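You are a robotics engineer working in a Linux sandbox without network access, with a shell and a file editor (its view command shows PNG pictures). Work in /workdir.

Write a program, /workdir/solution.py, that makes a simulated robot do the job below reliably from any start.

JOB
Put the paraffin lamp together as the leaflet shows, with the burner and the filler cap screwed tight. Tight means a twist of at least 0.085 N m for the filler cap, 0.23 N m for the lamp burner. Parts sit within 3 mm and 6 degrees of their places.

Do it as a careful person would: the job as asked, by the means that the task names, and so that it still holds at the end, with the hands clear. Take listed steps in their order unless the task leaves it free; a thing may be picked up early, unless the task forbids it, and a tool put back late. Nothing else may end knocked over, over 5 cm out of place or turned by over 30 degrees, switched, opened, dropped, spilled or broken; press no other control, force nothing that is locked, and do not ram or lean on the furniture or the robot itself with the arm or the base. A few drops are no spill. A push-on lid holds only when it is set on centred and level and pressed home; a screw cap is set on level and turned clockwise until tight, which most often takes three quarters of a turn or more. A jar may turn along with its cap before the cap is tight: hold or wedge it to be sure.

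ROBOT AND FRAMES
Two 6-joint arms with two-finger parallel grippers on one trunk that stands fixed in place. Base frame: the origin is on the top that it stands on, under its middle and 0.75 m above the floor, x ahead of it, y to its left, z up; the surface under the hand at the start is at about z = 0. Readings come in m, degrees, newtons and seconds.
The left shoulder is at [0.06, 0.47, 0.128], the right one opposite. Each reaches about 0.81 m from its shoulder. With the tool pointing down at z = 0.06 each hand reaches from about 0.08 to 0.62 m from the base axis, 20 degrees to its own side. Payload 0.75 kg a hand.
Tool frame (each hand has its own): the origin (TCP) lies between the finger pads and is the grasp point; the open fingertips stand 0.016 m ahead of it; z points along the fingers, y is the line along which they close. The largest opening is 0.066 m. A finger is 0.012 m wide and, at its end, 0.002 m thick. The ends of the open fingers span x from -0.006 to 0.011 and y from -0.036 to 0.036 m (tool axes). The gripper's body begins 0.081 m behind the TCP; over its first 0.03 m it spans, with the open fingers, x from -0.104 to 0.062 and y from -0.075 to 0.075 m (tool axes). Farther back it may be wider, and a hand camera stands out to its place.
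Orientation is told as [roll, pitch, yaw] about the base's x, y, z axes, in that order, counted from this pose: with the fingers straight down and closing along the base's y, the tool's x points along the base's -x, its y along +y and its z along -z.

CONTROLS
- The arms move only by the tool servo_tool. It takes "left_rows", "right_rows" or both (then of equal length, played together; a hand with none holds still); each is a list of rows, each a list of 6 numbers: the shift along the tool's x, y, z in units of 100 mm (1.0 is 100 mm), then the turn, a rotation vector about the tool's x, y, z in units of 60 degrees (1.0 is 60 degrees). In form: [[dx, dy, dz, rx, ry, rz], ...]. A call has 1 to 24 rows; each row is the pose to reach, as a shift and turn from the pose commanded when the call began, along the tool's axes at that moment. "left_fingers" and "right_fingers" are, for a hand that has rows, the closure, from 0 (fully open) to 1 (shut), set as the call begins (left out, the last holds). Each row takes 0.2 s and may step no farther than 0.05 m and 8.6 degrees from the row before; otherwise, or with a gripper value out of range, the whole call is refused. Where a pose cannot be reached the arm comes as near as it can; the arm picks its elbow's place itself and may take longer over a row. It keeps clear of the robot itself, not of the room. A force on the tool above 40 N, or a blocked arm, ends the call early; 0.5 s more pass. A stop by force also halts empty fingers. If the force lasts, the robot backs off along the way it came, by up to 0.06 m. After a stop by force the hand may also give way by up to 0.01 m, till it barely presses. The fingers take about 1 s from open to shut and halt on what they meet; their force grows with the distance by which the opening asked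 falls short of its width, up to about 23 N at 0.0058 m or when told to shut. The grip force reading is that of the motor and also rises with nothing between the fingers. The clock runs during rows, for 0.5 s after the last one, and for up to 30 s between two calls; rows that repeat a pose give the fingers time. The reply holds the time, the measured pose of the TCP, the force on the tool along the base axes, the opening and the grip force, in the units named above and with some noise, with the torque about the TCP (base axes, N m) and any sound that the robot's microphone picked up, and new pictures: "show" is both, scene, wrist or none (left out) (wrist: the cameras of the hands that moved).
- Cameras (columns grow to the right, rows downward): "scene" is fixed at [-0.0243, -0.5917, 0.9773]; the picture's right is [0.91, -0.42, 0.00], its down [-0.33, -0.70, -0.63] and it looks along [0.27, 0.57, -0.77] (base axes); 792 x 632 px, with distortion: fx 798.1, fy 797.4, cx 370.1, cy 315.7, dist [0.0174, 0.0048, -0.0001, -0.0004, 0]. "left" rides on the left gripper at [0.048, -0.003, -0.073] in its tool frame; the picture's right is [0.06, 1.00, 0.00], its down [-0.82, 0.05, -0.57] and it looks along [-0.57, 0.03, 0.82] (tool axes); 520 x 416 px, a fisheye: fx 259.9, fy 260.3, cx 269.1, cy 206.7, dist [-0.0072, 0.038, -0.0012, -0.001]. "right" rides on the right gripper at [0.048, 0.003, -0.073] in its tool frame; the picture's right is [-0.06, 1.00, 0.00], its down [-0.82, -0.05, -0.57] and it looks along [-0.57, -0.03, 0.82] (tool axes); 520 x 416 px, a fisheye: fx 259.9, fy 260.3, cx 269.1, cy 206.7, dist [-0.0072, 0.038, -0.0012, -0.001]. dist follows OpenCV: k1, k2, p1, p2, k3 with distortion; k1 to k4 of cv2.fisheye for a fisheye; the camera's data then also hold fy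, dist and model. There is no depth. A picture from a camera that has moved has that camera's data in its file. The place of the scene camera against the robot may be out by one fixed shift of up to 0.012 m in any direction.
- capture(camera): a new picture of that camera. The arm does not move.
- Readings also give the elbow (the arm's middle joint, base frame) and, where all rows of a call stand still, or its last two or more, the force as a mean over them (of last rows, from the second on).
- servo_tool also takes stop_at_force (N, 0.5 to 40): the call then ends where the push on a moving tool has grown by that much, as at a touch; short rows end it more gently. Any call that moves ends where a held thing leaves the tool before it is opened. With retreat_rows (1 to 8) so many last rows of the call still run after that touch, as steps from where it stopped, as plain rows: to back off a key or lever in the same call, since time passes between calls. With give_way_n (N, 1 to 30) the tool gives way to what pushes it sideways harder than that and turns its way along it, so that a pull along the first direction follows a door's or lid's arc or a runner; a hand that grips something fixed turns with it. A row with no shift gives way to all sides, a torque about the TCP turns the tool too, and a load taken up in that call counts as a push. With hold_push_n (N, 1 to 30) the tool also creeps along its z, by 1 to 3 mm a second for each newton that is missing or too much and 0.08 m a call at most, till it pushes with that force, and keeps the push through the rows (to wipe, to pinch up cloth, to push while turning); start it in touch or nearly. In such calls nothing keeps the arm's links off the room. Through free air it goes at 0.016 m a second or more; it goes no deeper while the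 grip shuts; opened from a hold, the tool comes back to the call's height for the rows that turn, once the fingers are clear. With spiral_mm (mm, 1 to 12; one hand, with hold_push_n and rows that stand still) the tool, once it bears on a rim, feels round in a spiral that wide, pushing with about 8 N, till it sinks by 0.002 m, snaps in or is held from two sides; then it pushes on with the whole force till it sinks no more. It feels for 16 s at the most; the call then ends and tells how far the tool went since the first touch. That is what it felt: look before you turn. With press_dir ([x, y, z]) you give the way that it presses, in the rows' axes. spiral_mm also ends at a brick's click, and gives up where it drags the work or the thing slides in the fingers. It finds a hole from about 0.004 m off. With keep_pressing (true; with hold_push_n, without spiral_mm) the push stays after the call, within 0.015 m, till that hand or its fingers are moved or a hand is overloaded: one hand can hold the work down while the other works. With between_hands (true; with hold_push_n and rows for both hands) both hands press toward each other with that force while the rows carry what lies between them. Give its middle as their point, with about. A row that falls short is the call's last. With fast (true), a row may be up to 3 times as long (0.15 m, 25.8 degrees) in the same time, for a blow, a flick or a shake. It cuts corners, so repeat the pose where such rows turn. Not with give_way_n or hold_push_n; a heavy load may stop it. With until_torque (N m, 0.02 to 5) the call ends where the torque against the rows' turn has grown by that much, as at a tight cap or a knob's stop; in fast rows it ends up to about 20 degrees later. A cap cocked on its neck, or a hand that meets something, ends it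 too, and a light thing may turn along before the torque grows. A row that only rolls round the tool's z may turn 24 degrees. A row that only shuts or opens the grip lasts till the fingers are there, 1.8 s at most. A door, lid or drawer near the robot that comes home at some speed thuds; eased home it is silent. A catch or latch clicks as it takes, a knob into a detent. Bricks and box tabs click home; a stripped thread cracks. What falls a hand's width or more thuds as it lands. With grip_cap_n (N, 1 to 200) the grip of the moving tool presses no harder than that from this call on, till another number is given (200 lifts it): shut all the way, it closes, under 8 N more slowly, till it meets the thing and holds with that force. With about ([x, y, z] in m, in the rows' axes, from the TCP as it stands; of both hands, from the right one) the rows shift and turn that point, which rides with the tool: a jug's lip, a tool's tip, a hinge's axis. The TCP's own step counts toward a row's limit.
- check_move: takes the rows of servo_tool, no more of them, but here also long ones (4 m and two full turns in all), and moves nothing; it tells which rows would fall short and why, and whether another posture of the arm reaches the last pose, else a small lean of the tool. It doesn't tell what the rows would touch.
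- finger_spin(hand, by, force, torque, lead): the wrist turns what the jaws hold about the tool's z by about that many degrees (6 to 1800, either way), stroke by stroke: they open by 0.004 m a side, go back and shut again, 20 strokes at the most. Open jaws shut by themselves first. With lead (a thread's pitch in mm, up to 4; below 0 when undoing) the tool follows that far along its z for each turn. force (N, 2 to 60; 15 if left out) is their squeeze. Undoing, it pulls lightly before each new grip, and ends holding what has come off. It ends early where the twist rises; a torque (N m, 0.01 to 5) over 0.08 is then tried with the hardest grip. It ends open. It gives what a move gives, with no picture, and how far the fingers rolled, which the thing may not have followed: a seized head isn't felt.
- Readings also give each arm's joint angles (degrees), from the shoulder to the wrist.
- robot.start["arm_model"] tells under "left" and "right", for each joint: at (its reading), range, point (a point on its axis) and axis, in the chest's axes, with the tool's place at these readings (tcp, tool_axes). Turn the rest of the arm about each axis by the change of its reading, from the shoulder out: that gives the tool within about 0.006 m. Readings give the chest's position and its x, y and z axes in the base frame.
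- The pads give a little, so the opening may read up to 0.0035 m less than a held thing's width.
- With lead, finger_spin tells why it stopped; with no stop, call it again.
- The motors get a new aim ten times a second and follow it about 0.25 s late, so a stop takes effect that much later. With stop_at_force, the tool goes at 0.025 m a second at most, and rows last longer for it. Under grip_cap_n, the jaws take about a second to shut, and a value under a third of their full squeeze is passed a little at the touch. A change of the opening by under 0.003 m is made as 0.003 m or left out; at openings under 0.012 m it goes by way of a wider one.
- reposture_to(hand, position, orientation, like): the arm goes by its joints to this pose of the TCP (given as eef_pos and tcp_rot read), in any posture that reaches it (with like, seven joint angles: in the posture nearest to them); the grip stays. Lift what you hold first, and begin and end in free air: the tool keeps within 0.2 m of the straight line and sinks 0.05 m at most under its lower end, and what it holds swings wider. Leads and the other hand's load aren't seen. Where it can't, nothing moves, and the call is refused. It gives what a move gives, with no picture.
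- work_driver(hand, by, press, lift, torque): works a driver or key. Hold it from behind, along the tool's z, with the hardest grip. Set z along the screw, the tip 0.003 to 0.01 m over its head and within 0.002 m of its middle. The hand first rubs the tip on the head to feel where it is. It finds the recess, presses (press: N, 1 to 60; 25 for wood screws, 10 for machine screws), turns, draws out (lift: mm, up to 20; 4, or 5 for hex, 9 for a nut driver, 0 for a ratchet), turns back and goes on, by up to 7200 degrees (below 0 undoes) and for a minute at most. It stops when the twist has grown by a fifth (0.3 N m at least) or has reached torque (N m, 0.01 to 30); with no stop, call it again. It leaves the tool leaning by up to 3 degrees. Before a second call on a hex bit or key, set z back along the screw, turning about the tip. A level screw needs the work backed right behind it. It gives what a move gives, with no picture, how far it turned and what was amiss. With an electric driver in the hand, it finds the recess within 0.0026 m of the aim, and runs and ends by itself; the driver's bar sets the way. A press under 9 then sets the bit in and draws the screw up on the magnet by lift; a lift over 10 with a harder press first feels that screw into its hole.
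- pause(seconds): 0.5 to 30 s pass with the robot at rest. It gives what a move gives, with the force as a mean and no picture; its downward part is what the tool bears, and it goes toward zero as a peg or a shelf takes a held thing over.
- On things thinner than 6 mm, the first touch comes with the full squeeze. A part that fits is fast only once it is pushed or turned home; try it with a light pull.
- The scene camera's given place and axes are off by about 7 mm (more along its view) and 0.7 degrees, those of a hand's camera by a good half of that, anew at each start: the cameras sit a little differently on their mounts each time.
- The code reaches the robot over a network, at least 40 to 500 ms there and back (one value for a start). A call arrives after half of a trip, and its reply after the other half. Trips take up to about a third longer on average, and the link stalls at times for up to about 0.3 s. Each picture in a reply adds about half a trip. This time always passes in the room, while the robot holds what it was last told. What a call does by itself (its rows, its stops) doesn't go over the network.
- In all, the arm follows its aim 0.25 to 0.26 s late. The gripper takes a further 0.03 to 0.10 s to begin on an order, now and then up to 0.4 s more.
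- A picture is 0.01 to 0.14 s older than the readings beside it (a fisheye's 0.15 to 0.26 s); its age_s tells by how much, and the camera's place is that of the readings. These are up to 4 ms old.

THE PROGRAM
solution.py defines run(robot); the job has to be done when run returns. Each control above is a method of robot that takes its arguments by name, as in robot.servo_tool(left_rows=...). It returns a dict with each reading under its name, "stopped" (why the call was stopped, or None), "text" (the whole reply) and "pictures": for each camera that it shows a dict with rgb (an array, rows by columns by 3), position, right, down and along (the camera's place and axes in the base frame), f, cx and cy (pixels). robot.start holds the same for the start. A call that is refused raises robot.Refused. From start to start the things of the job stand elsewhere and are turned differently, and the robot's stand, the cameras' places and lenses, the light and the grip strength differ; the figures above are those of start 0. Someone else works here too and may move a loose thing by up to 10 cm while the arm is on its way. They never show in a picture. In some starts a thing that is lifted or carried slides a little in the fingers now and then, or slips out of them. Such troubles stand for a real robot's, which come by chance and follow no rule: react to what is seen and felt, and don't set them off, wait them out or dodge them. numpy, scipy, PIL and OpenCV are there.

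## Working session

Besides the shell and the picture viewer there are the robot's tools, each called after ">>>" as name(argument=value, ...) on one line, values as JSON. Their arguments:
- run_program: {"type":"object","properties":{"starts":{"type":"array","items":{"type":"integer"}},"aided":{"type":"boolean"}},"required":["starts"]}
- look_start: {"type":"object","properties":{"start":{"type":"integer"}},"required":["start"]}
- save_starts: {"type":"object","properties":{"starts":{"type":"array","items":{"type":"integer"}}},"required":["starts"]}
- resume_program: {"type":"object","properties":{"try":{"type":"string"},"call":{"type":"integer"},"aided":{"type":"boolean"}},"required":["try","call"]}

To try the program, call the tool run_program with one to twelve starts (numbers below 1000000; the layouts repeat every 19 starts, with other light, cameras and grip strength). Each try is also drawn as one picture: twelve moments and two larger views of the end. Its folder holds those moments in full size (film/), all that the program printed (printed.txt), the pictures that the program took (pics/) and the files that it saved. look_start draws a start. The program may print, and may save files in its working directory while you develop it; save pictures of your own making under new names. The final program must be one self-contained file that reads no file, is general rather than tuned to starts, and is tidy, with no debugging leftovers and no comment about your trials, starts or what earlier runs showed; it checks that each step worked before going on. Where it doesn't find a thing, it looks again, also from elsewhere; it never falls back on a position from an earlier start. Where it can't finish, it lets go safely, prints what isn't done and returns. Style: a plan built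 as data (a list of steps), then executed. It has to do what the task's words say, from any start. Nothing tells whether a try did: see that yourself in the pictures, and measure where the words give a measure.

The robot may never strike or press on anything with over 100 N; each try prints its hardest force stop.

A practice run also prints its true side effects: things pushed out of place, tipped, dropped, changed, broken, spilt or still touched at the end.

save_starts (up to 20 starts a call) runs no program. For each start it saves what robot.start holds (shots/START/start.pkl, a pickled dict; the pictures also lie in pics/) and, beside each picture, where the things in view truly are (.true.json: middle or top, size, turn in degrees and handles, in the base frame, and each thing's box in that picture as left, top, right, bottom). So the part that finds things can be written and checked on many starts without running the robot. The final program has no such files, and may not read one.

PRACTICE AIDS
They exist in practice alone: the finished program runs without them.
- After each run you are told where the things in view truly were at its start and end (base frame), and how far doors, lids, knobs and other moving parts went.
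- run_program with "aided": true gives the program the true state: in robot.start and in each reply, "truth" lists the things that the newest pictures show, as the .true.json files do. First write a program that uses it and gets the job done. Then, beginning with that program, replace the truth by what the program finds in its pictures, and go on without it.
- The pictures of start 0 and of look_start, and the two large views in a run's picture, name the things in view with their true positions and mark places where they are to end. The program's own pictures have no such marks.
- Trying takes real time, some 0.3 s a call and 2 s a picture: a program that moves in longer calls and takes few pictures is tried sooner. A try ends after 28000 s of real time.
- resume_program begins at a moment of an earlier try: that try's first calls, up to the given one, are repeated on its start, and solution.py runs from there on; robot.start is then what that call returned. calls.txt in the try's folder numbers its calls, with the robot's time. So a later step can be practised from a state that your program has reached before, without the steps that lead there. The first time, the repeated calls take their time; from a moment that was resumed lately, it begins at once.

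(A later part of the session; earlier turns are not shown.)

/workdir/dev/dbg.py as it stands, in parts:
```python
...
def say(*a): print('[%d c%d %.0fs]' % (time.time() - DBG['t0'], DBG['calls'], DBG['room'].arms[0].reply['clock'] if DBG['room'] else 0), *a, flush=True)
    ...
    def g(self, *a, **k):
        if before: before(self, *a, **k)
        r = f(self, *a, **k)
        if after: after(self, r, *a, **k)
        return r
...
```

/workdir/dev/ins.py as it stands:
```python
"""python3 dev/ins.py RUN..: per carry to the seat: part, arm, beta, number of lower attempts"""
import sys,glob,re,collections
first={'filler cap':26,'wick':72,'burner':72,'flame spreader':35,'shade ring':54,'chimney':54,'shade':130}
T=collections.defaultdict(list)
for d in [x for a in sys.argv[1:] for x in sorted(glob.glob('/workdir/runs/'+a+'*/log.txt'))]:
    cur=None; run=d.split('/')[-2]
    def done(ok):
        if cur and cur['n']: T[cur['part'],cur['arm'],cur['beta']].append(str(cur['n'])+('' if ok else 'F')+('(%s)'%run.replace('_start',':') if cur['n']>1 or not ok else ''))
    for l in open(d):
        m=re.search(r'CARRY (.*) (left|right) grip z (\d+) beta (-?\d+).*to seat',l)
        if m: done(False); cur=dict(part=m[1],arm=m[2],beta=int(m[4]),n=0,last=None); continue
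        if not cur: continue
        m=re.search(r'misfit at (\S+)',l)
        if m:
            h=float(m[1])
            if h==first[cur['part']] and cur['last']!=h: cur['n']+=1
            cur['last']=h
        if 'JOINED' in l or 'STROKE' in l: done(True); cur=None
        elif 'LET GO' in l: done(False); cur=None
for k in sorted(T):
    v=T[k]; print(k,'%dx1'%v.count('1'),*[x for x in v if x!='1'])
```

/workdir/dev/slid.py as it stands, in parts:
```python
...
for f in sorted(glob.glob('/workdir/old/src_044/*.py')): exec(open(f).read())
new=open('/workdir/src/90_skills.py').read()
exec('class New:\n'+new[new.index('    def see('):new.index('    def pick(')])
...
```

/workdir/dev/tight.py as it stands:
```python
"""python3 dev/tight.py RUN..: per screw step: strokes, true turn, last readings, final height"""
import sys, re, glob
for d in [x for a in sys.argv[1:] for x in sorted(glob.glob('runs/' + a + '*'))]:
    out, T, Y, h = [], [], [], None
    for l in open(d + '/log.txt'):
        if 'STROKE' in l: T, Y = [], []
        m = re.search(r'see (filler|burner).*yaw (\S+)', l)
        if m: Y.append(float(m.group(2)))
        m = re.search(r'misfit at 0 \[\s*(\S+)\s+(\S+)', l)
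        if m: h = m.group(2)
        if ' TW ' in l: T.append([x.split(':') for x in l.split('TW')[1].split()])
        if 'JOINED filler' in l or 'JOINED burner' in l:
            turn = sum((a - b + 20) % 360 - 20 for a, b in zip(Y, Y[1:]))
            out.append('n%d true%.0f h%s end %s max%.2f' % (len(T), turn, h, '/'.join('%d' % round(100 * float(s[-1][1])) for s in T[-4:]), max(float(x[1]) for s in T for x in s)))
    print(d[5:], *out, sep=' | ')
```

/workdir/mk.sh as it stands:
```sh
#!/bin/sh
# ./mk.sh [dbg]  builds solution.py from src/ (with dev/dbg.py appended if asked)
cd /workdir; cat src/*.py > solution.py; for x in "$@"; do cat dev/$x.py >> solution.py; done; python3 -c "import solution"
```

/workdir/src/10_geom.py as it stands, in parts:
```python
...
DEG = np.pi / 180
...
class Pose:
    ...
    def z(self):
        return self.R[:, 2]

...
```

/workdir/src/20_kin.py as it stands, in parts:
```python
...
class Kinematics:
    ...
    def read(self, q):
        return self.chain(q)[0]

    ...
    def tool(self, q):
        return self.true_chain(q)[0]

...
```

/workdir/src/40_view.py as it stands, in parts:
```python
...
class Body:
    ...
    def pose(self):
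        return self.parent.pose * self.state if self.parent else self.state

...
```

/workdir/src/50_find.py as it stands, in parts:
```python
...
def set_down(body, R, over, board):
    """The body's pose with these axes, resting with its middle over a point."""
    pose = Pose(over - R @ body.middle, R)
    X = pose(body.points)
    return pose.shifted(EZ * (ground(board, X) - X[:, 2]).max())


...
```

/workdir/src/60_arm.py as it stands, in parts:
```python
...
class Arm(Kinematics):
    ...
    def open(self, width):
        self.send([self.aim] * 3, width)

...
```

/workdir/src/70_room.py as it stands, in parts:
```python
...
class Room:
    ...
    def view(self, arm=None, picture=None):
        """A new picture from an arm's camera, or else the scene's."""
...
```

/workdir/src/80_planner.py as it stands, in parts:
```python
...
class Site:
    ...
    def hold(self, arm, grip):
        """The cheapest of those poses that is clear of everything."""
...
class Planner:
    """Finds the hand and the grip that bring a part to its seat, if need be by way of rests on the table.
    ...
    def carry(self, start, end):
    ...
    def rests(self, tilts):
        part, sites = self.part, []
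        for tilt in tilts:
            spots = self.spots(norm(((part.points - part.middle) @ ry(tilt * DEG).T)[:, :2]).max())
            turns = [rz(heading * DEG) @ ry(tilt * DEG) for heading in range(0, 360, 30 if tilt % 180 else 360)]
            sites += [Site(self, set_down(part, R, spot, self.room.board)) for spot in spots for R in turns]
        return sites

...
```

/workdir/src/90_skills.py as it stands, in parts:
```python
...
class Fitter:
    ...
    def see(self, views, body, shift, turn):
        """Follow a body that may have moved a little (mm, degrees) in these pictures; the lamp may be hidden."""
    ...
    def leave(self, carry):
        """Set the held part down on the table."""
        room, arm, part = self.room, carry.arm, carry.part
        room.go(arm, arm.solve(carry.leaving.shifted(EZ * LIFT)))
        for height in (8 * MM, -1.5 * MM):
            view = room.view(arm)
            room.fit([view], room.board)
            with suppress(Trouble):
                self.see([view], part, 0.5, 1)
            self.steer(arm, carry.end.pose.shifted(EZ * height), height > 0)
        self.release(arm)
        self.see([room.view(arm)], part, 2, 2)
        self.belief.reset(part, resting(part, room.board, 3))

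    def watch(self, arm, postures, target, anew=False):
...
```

```bash
cd /workdir && grep -B8 -A22 "held thing left" runs/045_start257/log.txt | cut -c1-170 | head -50; grep "CARRY\|^[a-z]" runs/045_start245/log.txt | cut -c1-150
```

```text
wick: in place within 1.1 mm and 1.9 degrees
[534 c344 586s] JOINED wick ([0.291, 0.09, 0.147], 0, 38.0) ([0.29, 0.09, 0.095], 0, -90.0)
[545 c351 610s] plan burner
[546 c351 610s] CARRY burner left grip z 43 beta 0 cost 0.2+0.0 to seat q [ 87.7  18.1 101.  -19.8  60.7   7.9] [58.2 16.4 77.2  2.8 85.2  3.1]
[552 c355 624s]   see burner #41 sup 0.63 moved [-1.  -0.6 -0.4] 2.0 terr [-1.7 -1.1 -0.4] tilt 19/19 yaw 101.0
[555 c357 630s]   see burner #42 sup 0.57 moved [ 0.7  0.2 -0.3] 0.6 terr [-1.2 -1.1 -0.8] tilt 19/19 yaw 101.0
[556 c359 633s]   settled [-0.1  0.7  0.2] 0.2
[558 c360 636s]   shut left 57.0 19.4
[559 c361 636s] STOPPED servo_tool stopped in row 13 (left hand): the held thing left the tool; the commanded pose is now the measured one
burner: the left arm stopped: stopped in row 13 (left hand): the held thing left the tool; the commanded pose is now the measured one
[560 c362 640s] LET GO
[560 c364 642s]   misfit at 0 [135.4 -74.3  18.9] [  37.9 -130. ]
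[602 c389 716s] LOCATED board [323.   95.3   0.1] [9.  8.5 7.5 9.  7.6 6.2 9.2 7.  6.9 9.3 9.4 8.9 9.  9.2 8.4 8.7 8.6 8.5] mem 323
     leaflet [598.7 385.8 132.6] terr [-3.3  5.5 -0.4] tilt 1/0 yaw -86.0
     font [292.7  94.8  95.2] terr [-0.3 -0.5  0.2] tilt 0/0 yaw -90.0
     burner [124.   38.6  30.9] terr [-1.  -1.7 -1.1] tilt 74/75 yaw 110.0
     flame spreader [421.4 111.2  29.7] terr [ 0.3  0.9 -0.3] tilt 0/0 yaw 151.0
     shade ring [ 425.5 -195.4   25.1] terr [ 2.5 -0.7 -0.9] tilt 0/0 yaw -12.0
     chimney [598.7   8.2  26.1] terr [1.7 0.9 0.1] tilt 96/96 yaw 77.0
     shade [352.5 354.4  52. ] terr [-1.5  1.1  0. ] tilt 0/0 yaw 178.0
[605 c390 716s] plan burner
[606 c390 716s] CARRY burner right grip z 42 beta -68 cost 0.1+1.4 to seat q [87.1 32.3 77.6 -8.4 68.3 59.9] [49.8 41.4 61.7 67.7 74.8 77.8]
[614 c394 743s]   see burner #44 sup 0.45 moved [0.2 0.8 0.7] 1.3 terr [-0.7 -1.3 -0.7] tilt 75/75 yaw 110.0
[617 c396 747s]   see burner #45 sup 0.44 moved [-0.1 -0.1 -0.5] 0.7 terr [-0.6 -1.  -1.1] tilt 74/75 yaw 110.0
[619 c399 751s]   settled [0.2 0.4 1.3] 0.2
[621 c400 754s]   shut right 57.2 19.6
[623 c402 757s]   see burner #46 sup 0.48 moved [-0.3  1.1 -0.4] 1.6 terr [-1.3 -1.2 -1.3] tilt 73/74 yaw 112.0
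[624 c402 757s]   route right 6
[633 c406 768s]   see font #0 sup 0.61 moved [-0.6  0.  -0.3] 0.3 terr [-0.9 -0.8 -0.1] tilt 0/0 yaw -90.0
[639 c408 777s] WATCH (array([113. , 135.7,  93.3]), array([ 32.4,  12.7,  79.7,  29.4,  90.9, -98.8])) own [ 43.5 -42.3 146. ]
[641 c410 777s]   see font #0 sup 0.53 moved [-0.  -0.1 -0. ] 0.1 terr [-0.8 -0.9 -0.1] tilt 0/0 yaw -90.0
[641 c410 777s]   see burner #47 sup 0.50 moved [2.  0.4 1.1] 0.5 terr [0.6 1.1 2.3] tilt 2/2 yaw 22.0
[234 c27 74s] CARRY filler cap left grip z 6 beta -180 cost 1.4+0.4 to rest [220. -40.  26.] [ 0.  0. -1.] q [ 78.2  12.6 116.5   1.4  48.8 -80.7] [ 7
[350 c57 206s] CARRY filler cap right grip z 6 beta -169 cost 1.2+0.6 to rest [220. -40.  26.] [ 0.  0. -1.] q [71.9 23.9 95.9 -6.9 53.3 60.9] [ 65.6 
[459 c86 300s] CARRY filler cap left grip z 6 beta -180 cost 1.7+0.4 to rest [220. -40.  26.] [ 0.  0. -1.] q [ 72.5  42.3  63.9   1.4  70.2 -15.3] [ 
[533 c118 400s] CARRY filler cap right grip z 6 beta 146 cost 1.7+2.0 to rest [ 293.  -220.    24.4] [1. 0. 0.] q [ 59.2  16.2 115.5  45.7  28.4 106.7
[584 c145 495s] CARRY filler cap right grip z 8 beta -56 cost 0.5+1.0 to seat q [  34.1   26.    98.2   21.4   82.7 -149.1] [46.7 36.9 68.6 60.  77.  
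filler cap: tight at 0.16 N m after 737 degrees
filler cap: in place within 0.5 mm and 0.6 degrees
[898 c411 917s] CARRY wick left grip z 40 beta 0 cost 0.0+0.5 to seat q [ 28.8 -15.  139.3   1.2  53.1  -1.4] [59.8 16.7 78.7  0.8 82.2 -5.9]
wick: in place within 0.8 mm and 2.0 degrees
[1054 c527 1099s] CARRY burner left grip z 42 beta 23 cost 0.1+0.1 to seat q [66.6 45.9 52.9 -1.9 57.   5.2] [ 59.8   1.5 101.    0.4  52.7  -0.8]
burner: tight at 0.34 N m after 758 degrees
burner: in place within 0.5 mm and 0.5 degrees
[1307 c703 1399s] CARRY flame spreader left grip z 26 beta 11 cost 0.0+0.0 to seat q [47.6 42.7 59.4 -0.7 64.3  7.3] [60.   8.3 86.8  0.1 71.7  4.1]
flame spreader: in place within 0.8 mm and 0.4 degrees
[1448 c818 1577s] CARRY shade ring right grip z 14 beta 23 cost 0.1+0.2 to seat q [40.8 37.8 69.7  3.8 63.  31. ] [ 69.5  30.2  58.4  13.5  69.3 -26.7
shade ring: in place within 0.8 mm and 0.7 degrees
[1538 c885 1703s] CARRY chimney left grip z 112 beta -45 cost 0.9+0.7 to seat q [123.6  25.1 113.1 -46.   73.4 137.9] [ 50.3 -11.  104.9  27.6  45.6 1
chimney: in place within 1.7 mm and 0.7 degrees
[1685 c989 1888s] CARRY shade left grip z 70 beta 23 cost 0.1+0.3 to seat q [ 21.6 -11.9 132.8  -5.7  34.8  13.7] [ 56.3   1.3  86.4   8.9  69.2 -23. 
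shade: in place within 1.2 mm and 0.2 degrees
```

```bash
cd /workdir && cat > dev/rp.py <<'EOF'
"""python3 dev/rp.py RUN ncalls hook.py : replay offline with the current sources + dbg, and a hook file"""
import sys,os,glob,re
name,n1=sys.argv[1],int(sys.argv[2])
hook=open(sys.argv[3]).read()
os.makedirs('/workdir/tmp/rp'+name,exist_ok=True); os.chdir('/workdir/tmp/rp'+name)
for f in sorted(glob.glob('/workdir/src/*.py')): exec(open(f).read())
exec(open('/workdir/dev/dbg.py').read()); exec(hook)
REPLAY=('/workdir/runs/'+name,n1)
class R:
    class Refused(Exception): pass
    start=None
    def __getattr__(s,n): raise SystemExit
globals()['run'](R())
EOF
cat > tmp/h1.py <<'EOF'
_tw=Planner.toward
def toward(s,start,seat):
    r=_tw(s,start,seat)
    say('TOWARD', r[0], start.pose.p*1e3, start.pose.z*100)
    lying=s.rests([90]); up=s.rests([180])
    ok=[l for l in lying if s.carry(l,seat)[0]<np.inf]
    say('  lying->seat', len(ok), 'of', len(lying))
    for st in [start]+up:
        c=sorted((s.carry(st,l)[0]+s.carry(l,seat)[0]) for l in ok)
        say('  from', st.pose.p*1e3, np.array(c[:3]), sum(np.isfinite(c)), [(a.side[0], round(np.arctan2(g.tool.z[0], -g.tool.z[2]) / DEG), round(float(st.hold(a,g)[0]),1)) for a in s.room.arms for g in s.part.grips if st.hold(a,g)[0]<np.inf and abs(g.tool.z[0])>.45])
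    return r
Planner.toward=toward
EOF
export OMP_NUM_THREADS=1; python3 dev/rp.py 045_start245 60 tmp/h1.py; grep "TOWARD\|from\|lying\|CARRY" tmp/rp045_start245/log.txt | cut -c1-260
```

```text
[87 c27 74s] TOWARD 25.00734374145175 [137.  124.9  13.8] [  -0.    -0.1 -100. ]
[137 c27 74s]   lying->seat 78 of 96
[139 c27 74s]   from [137.  124.9  13.8] [inf inf inf] 0 []
[151 c27 74s]   from [220. -40.  26.] [6.8 6.8 7. ] 21 [('l', -146, 1.4), ('r', -146, 1.4), ('r', -135, 1.9), ('r', -124, 2.6), ('r', 135, 2.6), ('r', 146, 1.4)]
[154 c27 74s]   from [380. -20.  26.] [inf inf inf] 0 [('r', -146, 1.4)]
[156 c27 74s]   from [420. 160.  26.] [8.4 inf inf] 1 [('l', -146, 1.4), ('l', -135, 1.8), ('l', 146, 1.4)]
[159 c27 74s]   from [200. 220.  26.] [7.4 7.6 8. ] 11 [('l', -146, 1.4), ('l', -135, 1.8), ('l', -124, 2.6), ('l', 135, 2.3), ('l', 146, 1.4)]
[160 c27 74s]   from [300. 240.  26.] [8.6 inf inf] 1 [('l', -146, 1.5), ('l', -135, 1.9), ('l', 146, 1.5)]
[162 c27 74s]   from [120.   0.  14.] [7.8 8.  8.5] 8 [('r', -146, 1.4), ('r', -135, 1.8), ('r', 146, 1.4)]
[164 c27 74s]   from [ 140. -100.   14.] [7.9 8.1 8.5] 9 [('l', -146, 2.3), ('l', 146, 2.9), ('r', -146, 1.5), ('r', -135, 1.9), ('r', 146, 1.5)]
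[166 c27 74s]   from [ 300. -220.   26.] [7.5 7.5 7.8] 21 [('r', -146, 1.4), ('r', -135, 1.8), ('r', -124, 4.1), ('r', 135, 2.7), ('r', 146, 1.3)]
[166 c27 74s] CARRY filler cap left grip z 6 beta -180 cost 1.4+0.4 to rest [220. -40.  26.] [ 0.  0. -1.] q [ 78.2  12.6 116.5   1.4  48.8 -80.7] [ 72.9  42.6  62.6   1.5  72.7 -78.7]
[226 c57 206s] TOWARD 24.63331311316881 [220.8 -42.   24.1] [  -2.6   -1.8 -100. ]
[275 c57 206s]   lying->seat 78 of 96
[280 c57 206s]   from [220.8 -42.   24.1] [inf inf inf] 0 []
[287 c57 206s]   from [220. -40.  26.] [6.8 6.8 7. ] 21 [('l', -146, 1.4), ('r', -146, 1.4), ('r', -135, 1.9), ('r', -124, 2.7), ('r', 135, 2.6), ('r', 146, 1.4)]
[289 c57 206s]   from [380. -20.  26.] [inf inf inf] 0 [('r', -146, 1.4)]
[291 c57 206s]   from [420. 160.  26.] [8.4 inf inf] 1 [('l', -146, 1.4), ('l', -135, 1.8), ('l', 146, 1.4)]
[294 c57 206s]   from [200. 220.  26.] [7.4 7.6 8.1] 11 [('l', -146, 1.4), ('l', -135, 1.8), ('l', -124, 2.6), ('l', 135, 2.3), ('l', 146, 1.4)]
[295 c57 206s]   from [300. 240.  26.] [8.6 inf inf] 1 [('l', -146, 1.6), ('l', -135, 1.9), ('l', 146, 1.6)]
[297 c57 206s]   from [120.   0.  14.] [7.9 8.  8.6] 8 [('r', -146, 1.4), ('r', -135, 1.8), ('r', 146, 1.4)]
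[299 c57 206s]   from [ 140. -100.   14.] [8.  8.1 8.7] 9 [('l', -146, 2.3), ('l', 146, 3.1), ('r', -146, 1.5), ('r', -135, 1.9), ('r', 146, 1.5)]
[301 c57 206s]   from [ 300. -220.   26.] [7.5 7.5 7.8] 21 [('r', -146, 1.4), ('r', -135, 1.8), ('r', -124, 4.1), ('r', 135, 2.7), ('r', 146, 1.3)]
[301 c57 206s] CARRY filler cap right grip z 6 beta -169 cost 1.2+0.6 to rest [220. -40.  26.] [ 0.  0. -1.] q [71.9 23.9 95.9 -6.9 53.3 60.9] [ 65.6  22.1  98.7  11.8  48.8 -41.6]
```

```bash
cd /workdir && python3 - <<'EOF'
def sub(p, old, new):
    s=open(p).read(); assert s.count(old)==1, (p, old, s.count(old)); open(p,'w').write(s.replace(old,new))
sub('src/90_skills.py', '''        self.see([room.view(arm)], part, 2, 2)
''', '''        self.see([room.view(arm)], part, 2, 2)
        part.state = set_down(part, part.pose.R, part.pose(part.middle), room.board)
''')
EOF
grep -h "to rest" runs/03[5-9]*/log.txt runs/04*/log.txt | sed 's/.*CARRY //; s/cost.*to rest//; s/ q .*//' | awk '{print $1,$2}' | sort | uniq -c; for r in runs/03[5-9]*/log.txt runs/04*/log.txt; do n=$(grep -c "to rest" $r); [ $n -gt 0 ] && echo -n "$(echo $r | cut -d/ -f2):$n "; done
```

```text
      1 burner right
      9 chimney left
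      7 chimney right
     37 filler cap
      6 flame spreader
035_start24:1 035_start29:1 037_start43:1 037_start55:2 037_start61:2 037_start74:5 038_start38:1 038_start42:2 038_start55:7 038_start74:3 038_start93:2 039_start112:2 039_start131:4 039_start67:1 039_start80:2 039_start99:1 041_start213:1 041_start214:1 042_start217:1 042_start218:1 043_start228:2 043_start229:1 043_start234:1 043_start236:3 043_start239:1 043_start242:2 043_start243:3 045_start245:4 045_start252:1 045_start257:1 
```

```bash
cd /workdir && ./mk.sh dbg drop
```

```text
(no output)
```

>>> run_program(starts=[236,239,246,248,251,253,255,256], aided=true)

```text
start 236: the program ran to its end; ended at 2218 s after 969 calls; force stops 0; side effects: none; picture: runs/046_start236/film.png
truly, at the start (base frame, m): round wick middle [0.191, 0.243, 0.039], turned 69.0 degrees; flame spreader middle [0.224, -0.27, 0.03], turned -42.0 degrees; shade ring middle [0.466, -0.267, 0.026], turned 142.0 degrees; lamp chimney middle [0.428, 0.112, 0.079], turned -139.0 degrees; opal lamp shade middle [0.353, 0.324, 0.052], turned -95.0 degrees; filler cap middle [0.256, 0.191, 0.019], turned -167.0 degrees; lamp burner middle [0.488, -0.09, 0.032], turned 22.0 degrees; lamp font middle [0.29, 0.04, 0.095], turned -90.0 degrees; lamp board middle [0.32, 0.04, 0.012], turned -90.0 degrees; paraffin lamp leaflet middle [0.627, 0.317, 0.133], turned -80.0 degrees
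truly, at the end (base frame, m): shade ring middle [0.289, 0.043, 0.168], turned -132.0 degrees; lamp chimney middle [0.289, 0.043, 0.221], turned -134.0 degrees; opal lamp shade middle [0.289, 0.043, 0.213], turned -149.0 degrees; filler cap middle [0.288, -0.009, 0.128], turned 107.0 degrees; lamp burner middle [0.289, 0.043, 0.145], turned 113.0 degrees; khaki shorts middle [0.341, -0.473, 0.034], its own corners (two of the hem, then the upper outer ends) [[0.351, -0.428, 0.001], [0.222, -0.437, 0.001], [0.223, -0.541, 0.006], [0.371, -0.567, 0.002]], the middle of its top edge [0.265, -0.494, 0.001], 18% lying open
burner: the left arm stopped: stopped in row 7 (left hand): the held thing left the tool; the commanded pose is now the measured one
The lamp is put together.

[1784 c969 2218s] END mem 519 cpu 234

start 239: the program ran to its end; ended at 1851 s after 915 calls; force stops 0; side effects: none; picture: runs/046_start239/film.png
truly, at the start (base frame, m): round wick middle [0.227, 0.393, 0.039], turned -29.0 degrees; flame spreader middle [0.286, -0.272, 0.03], turned 39.0 degrees; shade ring middle [0.412, -0.267, 0.026], turned 77.0 degrees; lamp chimney middle [0.388, 0.225, 0.079], turned -165.0 degrees; opal lamp shade middle [0.261, 0.267, 0.052], turned -77.0 degrees; filler cap middle [0.186, 0.136, 0.019], turned 24.0 degrees; lamp burner middle [0.177, -0.132, 0.037], turned -111.0 degrees; lamp font middle [0.29, 0.04, 0.095], turned -90.0 degrees; lamp board middle [0.32, 0.04, 0.012], turned -90.0 degrees; paraffin lamp leaflet middle [0.591, 0.298, 0.133], turned -90.0 degrees
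truly, at the end (base frame, m): shade ring middle [0.289, 0.042, 0.168], turned 145.0 degrees; lamp chimney middle [0.289, 0.041, 0.221], turned -178.0 degrees; opal lamp shade middle [0.29, 0.041, 0.213], turned -109.0 degrees; filler cap middle [0.288, -0.01, 0.128], turned -57.0 degrees; lamp burner middle [0.29, 0.041, 0.145], turned 46.0 degrees; khaki shorts middle [0.341, -0.473, 0.034], its own corners (two of the hem, then the upper outer ends) [[0.351, -0.428, 0.001], [0.222, -0.437, 0.001], [0.223, -0.541, 0.006], [0.371, -0.567, 0.002]], the middle of its top edge [0.265, -0.494, 0.001], 18% lying open; paraffin lamp leaflet middle [0.591, 0.298, 0.133], turned -90.0 degrees
The lamp is put together.

[1589 c915 1850s] END mem 357 cpu 157

start 246: the program ran to its end; ended at 1982 s after 1067 calls; force stops 0; side effects: none; picture: runs/046_start246/film.png
truly, at the start (base frame, m): round wick middle [0.415, 0.08, 0.039], turned 14.0 degrees; flame spreader middle [0.15, -0.077, 0.018], turned 70.0 degrees; shade ring middle [0.453, -0.225, 0.026], turned 121.0 degrees; lamp chimney middle [0.26, 0.209, 0.079], turned 179.0 degrees; opal lamp shade middle [0.38, 0.31, 0.052], turned -90.0 degrees; filler cap middle [0.147, 0.229, 0.007], turned -164.0 degrees; lamp burner middle [0.142, 0.067, 0.025], turned 27.0 degrees; lamp font middle [0.29, 0.04, 0.095], turned -90.0 degrees; lamp board middle [0.32, 0.04, 0.012], turned -90.0 degrees; paraffin lamp leaflet middle [0.626, 0.318, 0.133], turned -100.0 degrees
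truly, at the end (base frame, m): shade ring middle [0.287, 0.042, 0.168], turned -172.0 degrees; lamp chimney middle [0.287, 0.042, 0.221], turned 175.0 degrees; opal lamp shade middle [0.287, 0.041, 0.213], turned -109.0 degrees; filler cap middle [0.287, -0.01, 0.128], turned 118.0 degrees; khaki shorts middle [0.341, -0.473, 0.034], its own corners (two of the hem, then the upper outer ends) [[0.351, -0.428, 0.001], [0.222, -0.437, 0.001], [0.223, -0.541, 0.006], [0.371, -0.567, 0.002]], the middle of its top edge [0.265, -0.494, 0.001], 18% lying open
The lamp is put together.

[1704 c1067 1982s] END mem 511 cpu 189

start 248: the program ran to its end; ended at 2042 s after 944 calls; force stops 0; side effects: none; picture: runs/046_start248/film.png
truly, at the start (base frame, m): round wick middle [0.146, -0.045, 0.027], turned -167.0 degrees; flame spreader middle [0.48, -0.053, 0.018], turned 56.0 degrees; shade ring middle [0.465, -0.179, 0.026], turned 178.0 degrees; lamp chimney middle [0.432, 0.154, 0.079], turned -156.0 degrees; opal lamp shade middle [0.348, 0.399, 0.052], turned 161.0 degrees; filler cap middle [0.254, 0.237, 0.019], turned 165.0 degrees; lamp burner middle [0.313, -0.266, 0.037], turned -163.0 degrees; lamp font middle [0.29, 0.04, 0.095], turned -90.0 degrees; lamp board middle [0.32, 0.04, 0.012], turned -90.0 degrees; paraffin lamp leaflet middle [0.612, 0.324, 0.133], turned -89.0 degrees; khaki shorts middle [0.341, -0.474, 0.034], its own corners (two of the hem, then the upper outer ends) [[0.351, -0.428, 0.001], [0.222, -0.437, 0.001], [0.223, -0.541, 0.006], [0.371, -0.567, 0.002]], the middle of its top edge [0.265, -0.494, 0.001], 18% lying open
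truly, at the end (base frame, m): flame spreader middle [0.289, 0.041, 0.175], turned -8.0 degrees; shade ring middle [0.289, 0.042, 0.168], turned -122.0 degrees; lamp chimney middle [0.289, 0.041, 0.221], turned -142.0 degrees; opal lamp shade middle [0.289, 0.041, 0.213], turned 89.0 degrees; filler cap middle [0.288, -0.011, 0.128], turned 59.0 degrees; lamp burner middle [0.29, 0.042, 0.145], turned 132.0 degrees; khaki shorts middle [0.341, -0.474, 0.034], its own corners (two of the hem, then the upper outer ends) [[0.351, -0.428, 0.001], [0.222, -0.437, 0.001], [0.223, -0.541, 0.006], [0.371, -0.567, 0.002]], the middle of its top edge [0.265, -0.494, 0.001], 18% lying open; paraffin lamp leaflet middle [0.612, 0.324, 0.133], turned -89.0 degrees
filler cap: the left arm stopped: stopped in row 11 (left hand): the held thing left the tool; the commanded pose is now the measured one
chimney: the left arm stopped: stopped in row 7 (left hand): the held thing left the tool; the commanded pose is now the measured one
The lamp is put together.

[1641 c944 2042s] END mem 359 cpu 179

start 251: the program ran to its end; ended at 1744 s after 912 calls; force stops 0; side effects: none; picture: runs/046_start251/film.png
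truly, at the start (base frame, m): round wick middle [0.452, -0.006, 0.039], turned -179.0 degrees; flame spreader middle [0.149, -0.049, 0.018], turned -169.0 degrees; shade ring middle [0.43, -0.202, 0.026], turned -40.0 degrees; lamp chimney middle [0.209, 0.37, 0.079], turned 45.0 degrees; opal lamp shade middle [0.347, 0.33, 0.052], turned 103.0 degrees; filler cap middle [0.128, 0.233, 0.007], turned -43.0 degrees; lamp burner middle [0.259, -0.11, 0.037], turned -90.0 degrees; lamp font middle [0.29, 0.04, 0.095], turned -90.0 degrees; lamp board middle [0.32, 0.04, 0.012], turned -90.0 degrees; paraffin lamp leaflet middle [0.622, 0.276, 0.133], turned -81.0 degrees; khaki shorts middle [0.341, -0.474, 0.034], its own corners (two of the hem, then the upper outer ends) [[0.351, -0.428, 0.001], [0.222, -0.437, 0.001], [0.223, -0.541, 0.006], [0.371, -0.567, 0.002]], the middle of its top edge [0.265, -0.494, 0.001], 18% lying open
truly, at the end (base frame, m): shade ring middle [0.289, 0.041, 0.168], turned 37.0 degrees; lamp chimney middle [0.288, 0.042, 0.221], turned 10.0 degrees; opal lamp shade middle [0.289, 0.04, 0.213], turned 53.0 degrees; filler cap middle [0.288, -0.01, 0.128], turned 105.0 degrees; khaki shorts middle [0.341, -0.474, 0.034], its own corners (two of the hem, then the upper outer ends) [[0.351, -0.428, 0.001], [0.222, -0.437, 0.001], [0.223, -0.541, 0.006], [0.371, -0.567, 0.002]], the middle of its top edge [0.265, -0.494, 0.001], 18% lying open
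The lamp is put together.

[1467 c912 1744s] END mem 338 cpu 134

start 253: the program ran to its end; ended at 1876 s after 1032 calls; force stops 0; side effects: none; picture: runs/046_start253/film.png
truly, at the start (base frame, m): round wick middle [0.195, 0.222, 0.039], turned -3.0 degrees; flame spreader middle [0.255, -0.086, 0.03], turned -86.0 degrees; shade ring middle [0.418, -0.249, 0.026], turned -20.0 degrees; lamp chimney middle [0.422, 0.167, 0.079], turned 104.0 degrees; opal lamp shade middle [0.302, 0.388, 0.052], turned -89.0 degrees; filler cap middle [0.141, 0.042, 0.007], turned -113.0 degrees; lamp burner middle [0.426, -0.093, 0.037], turned -109.0 degrees; lamp font middle [0.29, 0.04, 0.095], turned -90.0 degrees; lamp board middle [0.32, 0.04, 0.012], turned -90.0 degrees; paraffin lamp leaflet middle [0.617, 0.287, 0.133], turned -98.0 degrees
truly, at the end (base frame, m): shade ring middle [0.289, 0.042, 0.168], turned 72.0 degrees; lamp chimney middle [0.288, 0.042, 0.221], turned 78.0 degrees; opal lamp shade middle [0.288, 0.041, 0.213], turned 151.0 degrees; filler cap middle [0.287, -0.01, 0.128], turned 137.0 degrees; lamp burner middle [0.288, 0.042, 0.145], turned -31.0 degrees; khaki shorts middle [0.341, -0.473, 0.034], its own corners (two of the hem, then the upper outer ends) [[0.351, -0.428, 0.001], [0.222, -0.437, 0.001], [0.223, -0.541, 0.006], [0.371, -0.567, 0.002]], the middle of its top edge [0.265, -0.494, 0.001], 18% lying open
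The lamp is put together.

[1662 c1032 1876s] END mem 363 cpu 138

start 255: the program ran to its end; ended at 2493 s after 1098 calls; force stops 0; side effects: none; picture: runs/046_start255/film.png
truly, at the start (base frame, m): round wick middle [0.191, 0.243, 0.039], turned 69.0 degrees; flame spreader middle [0.224, -0.27, 0.03], turned -42.0 degrees; shade ring middle [0.466, -0.267, 0.026], turned 142.0 degrees; lamp chimney middle [0.428, 0.112, 0.079], turned -139.0 degrees; opal lamp shade middle [0.353, 0.324, 0.052], turned -95.0 degrees; filler cap middle [0.256, 0.191, 0.019], turned -167.0 degrees; lamp burner middle [0.488, -0.091, 0.032], turned 22.0 degrees; lamp font middle [0.29, 0.04, 0.095], turned -90.0 degrees; lamp board middle [0.32, 0.04, 0.012], turned -90.0 degrees
truly, at the end (base frame, m): shade ring middle [0.289, 0.042, 0.168], turned -143.0 degrees; lamp chimney middle [0.289, 0.042, 0.221], turned -166.0 degrees; opal lamp shade middle [0.29, 0.042, 0.213], turned -119.0 degrees; filler cap middle [0.288, -0.009, 0.128], turned 145.0 degrees; lamp burner middle [0.29, 0.042, 0.145], turned 60.0 degrees; khaki shorts middle [0.341, -0.474, 0.034], its own corners (two of the hem, then the upper outer ends) [[0.351, -0.428, 0.001], [0.222, -0.437, 0.001], [0.223, -0.541, 0.006], [0.371, -0.567, 0.002]], the middle of its top edge [0.265, -0.494, 0.001], 18% lying open
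filler cap: the filler cap doesn't come to hand
filler cap: the filler cap doesn't go in
The lamp is put together.

[2077 c1098 2493s] END mem 514 cpu 294

start 256: the program ran to its end; ended at 1833 s after 906 calls; force stops 0; side effects: none; picture: runs/046_start256/film.png
truly, at the start (base frame, m): round wick middle [0.145, 0.191, 0.027], turned 18.0 degrees; flame spreader middle [0.425, -0.309, 0.03], turned -114.0 degrees; shade ring middle [0.448, -0.174, 0.026], turned 48.0 degrees; lamp chimney middle [0.234, 0.293, 0.079], turned -37.0 degrees; opal lamp shade middle [0.39, 0.246, 0.052], turned -80.0 degrees; filler cap middle [0.4, 0.08, 0.019], turned 113.0 degrees; lamp burner middle [0.242, -0.297, 0.037], turned -2.0 degrees; lamp font middle [0.29, 0.04, 0.095], turned -90.0 degrees; lamp board middle [0.32, 0.04, 0.012], turned -90.0 degrees; paraffin lamp leaflet middle [0.602, 0.307, 0.133], turned -85.0 degrees
truly, at the end (base frame, m): shade ring middle [0.289, 0.041, 0.168], turned 128.0 degrees; lamp chimney middle [0.289, 0.042, 0.221], turned 122.0 degrees; opal lamp shade middle [0.289, 0.04, 0.213], turned -146.0 degrees; filler cap middle [0.288, -0.01, 0.128], turned 2.0 degrees; lamp burner middle [0.289, 0.041, 0.145], turned 16.0 degrees; khaki shorts middle [0.341, -0.474, 0.034], its own corners (two of the hem, then the upper outer ends) [[0.351, -0.428, 0.001], [0.222, -0.437, 0.001], [0.223, -0.541, 0.006], [0.371, -0.567, 0.002]], the middle of its top edge [0.265, -0.494, 0.001], 18% lying open; paraffin lamp leaflet middle [0.602, 0.307, 0.133], turned -85.0 degrees
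shade: the left arm stopped: stopped in row 10 (left hand): the held thing left the tool; the commanded pose is now the measured one
The lamp is put together.

[1578 c906 1832s] END mem 354 cpu 151
```

```bash
cd /workdir; python3 dev/ins.py 046 | grep "(046"; python3 dev/tight.py 046 | cut -c1-150; awk '/FRESH START/{f=1} f' runs/046_start255/log.txt | grep -v "see font\|settled\|route\|plan \|  shut" | cut -c1-150 | awk '/CARRY wick/{exit} 1' | head -90
```

```text
('chimney', 'left', 23) 2x1 2(046:246) 2(046:251) 2(046:253) 2(046:255)
('chimney', 'right', 56) 0x1 2(046:236) 2(046:256)
('filler cap', 'left', 11) 1x1 2(046:246)
('filler cap', 'right', -56) 1x1 2(046:239)
('filler cap', 'right', -11) 1x1 6F(046:255)
('filler cap', 'right', 11) 0x1 4(046:253)
('wick', 'left', -79) 0x1 2(046:239)
046_start236 | n11 true736 h0.3 end 12/38/25/22 max0.38 | n5 true716 h0.3 end 6/44/48/46 max0.48
046_start239 | n10 true717 h0.3 end 1/16/19/24 max0.24 | n5 true734 h0.3 end 9/46/62/41 max0.62
046_start246 | n12 true736 h0.6 end 22/31/29/29 max0.31 | n5 true735 h0.2 end 7/37/51/42 max0.51
046_start248 | n10 true720 h0.4 end 5/20/17/31 max0.31 | n5 true731 h0.1 end 7/37/49/42 max0.49
046_start251 | n10 true721 h0.5 end 6/17/17/19 max0.19 | n5 true718 h0.1 end 5/43/47/52 max0.52
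046_start253 | n11 true720 h0.3 end 15/29/19/19 max0.29 | n5 true720 h0.3 end 8/43/43/45 max0.45
046_start255 | n11 true718 h0.6 end 4/19/23/18 max0.23 | n5 true735 h0. end 5/48/43/45 max0.48
046_start256 | n10 true730 h0.6 end 5/16/18/17 max0.18 | n5 true733 h0.1 end 8/47/51/45 max0.51
[331 c110 318s] FRESH START
[331 c110 322s] LET GO
[400 c134 387s] LOCATED board [325.3  40.6  -0. ] [9.1 9.1 7.4 7.6 9.2 9.4 7.4 7.2 9.2 9.6 6.6 7.  7.4 9.2 8.7 8.5 8.  9.3 8.2 8.2 6.9] mem 361
     leaflet [633.2 316.3 132.2] terr [ 0.9 -0.3 -0.8] tilt 1/0 yaw -80.0
     font [294.6  40.   95.3] terr [-0.7 -0.6  0.3] tilt 0/0 yaw -90.0
     filler cap [ 105.1 -220.5    7.3] terr [ -60.2 -128.2   -5.7] tilt 0/40 yaw -118.0
     wick [129.8 -40.3  14.8] terr [-1.5 -2.  -0.2] tilt 89/90 yaw 90.0
     burner [492.5 -89.9  33. ] terr [-0.8  0.4  1. ] tilt 22/20 yaw 22.0
     flame spreader [160.7 -92.8  17.5] terr [ 54.4 126.6  -0.5] tilt 148/180 yaw -112.0
     shade ring [ 471.8 -267.7   25.9] terr [ 0.5 -1.3 -0.1] tilt 1/0 yaw 142.0
     chimney [432.9 112.2  80.7] terr [-0.4 -0.5  1.7] tilt 0/0 yaw -139.0
     shade [358.  325.4  52.5] terr [-0.3  0.7  0.5] tilt 0/0 yaw -95.0
[412 c135 387s] CARRY filler cap right grip z 8 beta 11 cost 0.6+0.0 to seat q [ 81.4  -9.5 146.2  -4.3  33.3   7.1] [64.  24.7 71.8 -2.7 73.6  3.1]
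[420 c139 430s]   see filler cap #18 sup 0.48 moved [-0.1  0.6 -0.1] 0.2 terr [ -60.6 -127.2   -5.8] tilt 0/40 yaw -118.0
[420 c139 430s] REVERSED terr [ -60.6 -127.2   -5.8] tilt 180/40 yaw -118.0
[492 c143 442s] CARRY filler cap left grip z 6 beta -135 cost 1.8+1.0 to rest [213.  260.   24.4] [1. 0. 0.] q [ 84.3  49.2  63.4  20.3  23.1 -25.6] [
[514 c148 486s]   see filler cap #19 sup 0.38 moved [-0.3 -1.5 -0.3] 0.2 terr [ -60.9 -129.6   -6.1] tilt 180/40 yaw -118.0
[514 c148 486s] REVERSED terr [ -60.9 -129.6   -6.1] tilt 0/40 yaw -118.0
[528 c152 503s] CARRY filler cap right grip z 8 beta 11 cost 0.8+0.1 to seat q [ 77.4  -9.2 145.9   5.2  34.  -27.5] [ 61.6  25.5  70.4   3.6  75.4 -3
[535 c155 516s]   see filler cap #20 sup 0.52 moved [0.4 1.6 0.1] 0.2 terr [ -60.5 -127.3   -6.1] tilt 0/40 yaw -118.0
[535 c155 516s] REVERSED terr [ -60.5 -127.3   -6.1] tilt 180/40 yaw -118.0
[584 c158 527s] CARRY filler cap right grip z 6 beta 146 cost 1.3+2.1 to rest [216.5 253.9  24.4] [0.5 0.9 0. ] q [ 66.2  16.4 119.9  15.9  74.9  21.1
[598 c161 562s]   see filler cap #21 sup 0.34 moved [-0.1 -0.6 -0.7] 0.2 terr [ -60.6 -128.    -6.8] tilt 180/40 yaw -118.0
[598 c161 562s] REVERSED terr [ -60.6 -128.    -6.8] tilt 0/40 yaw -118.0
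[605 c164 572s] CARRY filler cap right grip z 8 beta 11 cost 1.0+0.1 to seat q [ 73.5  -6.8 143.7  12.9  38.3 -65.2] [ 60.   28.6  65.4   7.9  81.6 -6
[611 c167 584s]   see filler cap #22 sup 0.50 moved [-0.2  0.7  0.1] 0.3 terr [ -60.8 -127.2   -6.8] tilt 0/40 yaw -118.0
[611 c167 584s] REVERSED terr [ -60.8 -127.2   -6.8] tilt 180/40 yaw -118.0
[655 c170 596s] CARRY filler cap right grip z 6 beta 146 cost 1.5+2.1 to rest [ 286.1 -123.5   24.4] [-0.9  0.5  0. ] q [ 99.6  13.4 125.3 -26.2  69.8
[673 c174 635s]   see filler cap #23 sup 0.31 moved [ 0.8 -0.7 -0.6] 0.2 terr [ -59.9 -128.    -7.4] tilt 180/40 yaw -118.0
[673 c174 635s] REVERSED terr [ -59.9 -128.    -7.4] tilt 0/40 yaw -118.0
filler cap: the filler cap doesn't come to hand
[673 c174 635s] LET GO
[808 c226 802s] LOCATED board [325.4  40.4   0. ] [8.8 8.1 8.9 8.3 8.9 8.4 8.7 8.9 8.8 8.8 8.7 7.5 8.8 9.4 9.3 9.4 9.4 8.8 9.1 9.1 8.9 8.6 9.1 8.9 9.4
     leaflet [634.  315.7 131.8] terr [ 1.6 -0.7 -1.2] tilt 1/0 yaw -80.0
     font [295.   40.2  95.2] terr [-0.4 -0.3  0.2] tilt 0/0 yaw -90.0
     filler cap [ 105.3 -220.8    6.6] terr [ -60.1 -128.3   -6.4] tilt 0/40 yaw -118.0
     wick [130.6 -39.1  15.5] terr [-0.8 -0.5  0.5] tilt 89/90 yaw 90.0
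     burner [493.  -90.   32.3] terr [-0.4  0.6  0.3] tilt 22/20 yaw 22.0
     flame spreader None 
     shade ring [ 472.2 -267.6   25.9] terr [ 0.8 -1.1 -0.1] tilt 1/0 yaw 142.0
     chimney [433.3 112.6  80.6] terr [-0.1  0.1  1.6] tilt 0/0 yaw -139.0
     shade [358.1 325.3  52.5] terr [-0.3  0.9  0.5] tilt 0/0 yaw -95.0
[817 c227 802s] CARRY filler cap right grip z 8 beta -11 cost 0.9+0.2 to seat q [ 71.4   0.3 135.3  11.2  51.5  53.4] [ 59.1  29.1  64.9   8.6  82.9 1
[822 c230 844s]   see filler cap #28 sup 0.69 moved [0.1 0.2 0.2] 0.0 terr [ -59.9 -128.    -6.2] tilt 0/40 yaw -118.0
[825 c233 852s]   see filler cap #29 sup 0.55 moved [ 0.1 -0.1 -0.1] 0.1 terr [ -59.8 -128.1   -6.4] tilt 0/40 yaw -118.0
[830 c237 862s]   see filler cap #30 sup 0.43 moved [0.9 0.1 0.4] 0.3 terr [ -60.5 -127.1   33.8] tilt 0/40 yaw -118.0
[844 c243 883s] WATCH (array([ 15.7, 224.1,  51.6]), array([ 37.8,  -2.7, 116.2,  48.8,  50.7, -84.7])) own [-14.3  24.2 113.8]
[846 c245 883s] SLID None
[846 c245 883s]   see filler cap #31 sup 0.31 moved [-0.1  0.1 -0.6] 0.2 terr [130.9  80.6 145.8] tilt 0/40 yaw -118.0
[846 c245 883s]   misfit at 0 [ 2.7 30.5  0.6] [-0.7  2.6]
[850 c248 887s]   see filler cap #32 sup 0.44 moved [ 0.1 -0.  -0.2] 0.2 terr [128.4  80.1 139.2] tilt 0/40 yaw -118.0
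[850 c248 887s]   misfit at 26 [ 0.1 -2.1  0.2] [0.1 0.1]
[854 c253 892s]   see filler cap #33 sup 0.45 moved [-0.  -0.  -0.1] 0.1 terr [128.4  80.  129.3] tilt 0/40 yaw -118.0
[854 c253 892s]   misfit at 15 [ 0.  -1.   0.1] [-0.  0.]
[858 c258 898s]   see filler cap #34 sup 0.45 moved [ 0.  -0.1 -0. ] 0.6 terr [130.2  80.8 127.1] tilt 1/40 yaw -118.0
[858 c258 898s]   misfit at 5 [2.  6.7 0.5] [-1.1  1.6]
[858 c258 898s]   misfit at 5 [2.  6.7 0.5] [-1.1  1.6]
[861 c261 900s]   see filler cap #35 sup 0.45 moved [-0.  -0.  -0.1] 0.4 terr [130.6  80.2 139.9] tilt 0/40 yaw -118.0
[861 c261 900s]   misfit at 0 [ 2.  24.6  0.2] [-0.5  1.9]
[863 c264 902s]   see filler cap #36 sup 0.46 moved [ 0. -0.  0.] 0.2 terr [128.   79.3 140.5] tilt 0/40 yaw -118.0
[863 c264 902s]   misfit at 26 [ 0.8 -0.8  0.2] [ 0.5 -0.7]
[868 c270 909s]   see filler cap #37 sup 0.46 moved [-0.  -0.  -0.1] 0.1 terr [128.5  80.  129.7] tilt 0/40 yaw -118.0
[868 c270 909s]   misfit at 15 [ 0.4 -0.6  0.1] [-0.3 -0.3]
[874 c276 916s]   see filler cap #38 sup 0.43 moved [-0.  -0.1  0.2] 0.6 terr [129.3  81.8 127.1] tilt 1/40 yaw -118.0
[874 c276 916s]   misfit at 5 [2.1 6.8 0.6] [-2.   0.4]
[874 c276 916s]   misfit at 5 [2.1 6.8 0.6] [-2.   0.4]
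[877 c279 918s]   see filler cap #39 sup 0.45 moved [0.  0.  0.2] 0.4 terr [128.5  81.6 141.5] tilt 1/40 yaw -118.0
[890 c282 935s] WATCH (array([-193.1,   34.5,   42.3]), array([ 92.5,  17. ,  91. , -42.2,  69. ,  95.5])) own [-18.8  21.1 117.6]
[892 c284 935s]   see filler cap #40 sup 0.44 moved [-0.3 -0.1 -0.2] 0.4 terr [128.8  83.6 148.6] tilt 2/40 yaw -118.0
[892 c284 935s]   misfit at 0 [ 2.7 33.1  1.7] [-2.7  0. ]
[895 c287 938s] SLID None
[895 c287 938s]   see filler cap #41 sup 0.36 moved [-0.4  0.  -0.1] 0.1 terr [128.3  80.2 138.4] tilt 0/40 yaw -118.0
[895 c287 938s]   misfit at 26 [ 1.  -3.   0.4] [ 0.7 -0.7]
[901 c294 946s] SLID None
[901 c294 946s]   see filler cap #42 sup 0.32 moved [-0.2  0.   0.3] 0.1 terr [130.2  81.  131.6] tilt 0/40 yaw -118.0
[901 c294 946s]   misfit at 15 [1.3 1.1 0.3] [-0.1  1.3]
[905 c298 950s] SLID None
[905 c298 950s]   see filler cap #43 sup 0.35 moved [ 0.  -0.   0.4] 0.5 terr [128.8  83.3 127.5] tilt 1/40 yaw -118.0
[905 c298 950s]   misfit at 5 [2.5 7.  0.5] [-2.5 -0.2]
[905 c298 950s]   misfit at 5 [2.5 7.  0.5] [-2.5 -0.2]
[908 c301 952s]   see filler cap #44 sup 0.43 moved [-0.1 -0.2 -0.3] 0.8 terr [128.9  82.4 141.1] tilt 0/40 yaw -118.0
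[908 c301 952s]   misfit at 0 [ 1.5 25.7  0.3] [-1.5 -0. ]
[911 c304 955s]   see filler cap #45 sup 0.42 moved [-0.  -0.1 -0.1] 0.4 terr [130.2  81.5 142.5] tilt 1/40 yaw -118.0
[911 c304 955s]   misfit at 26 [1.5 1.1 0.4] [-0.6  1.4]
[916 c310 962s] SLID None
[916 c310 962s]   see filler cap #46 sup 0.38 moved [-0.1 -0.   0.3] 0.1 terr [130.2  80.7 129.3] tilt 0/40 yaw -118.0
[916 c310 962s]   misfit at 15 [ 1.4 -1.   0.3] [0.1 1.4]
[921 c314 966s] SLID None
[921 c314 966s]   see filler cap #47 sup 0.40 moved [-0.  -0.1  0.3] 0.7 terr [128.7  82.8 127.5] tilt 1/40 yaw -118.0
[921 c314 966s]   misfit at 5 [1.9 7.1 0.5] [-1.9 -0.3]
```

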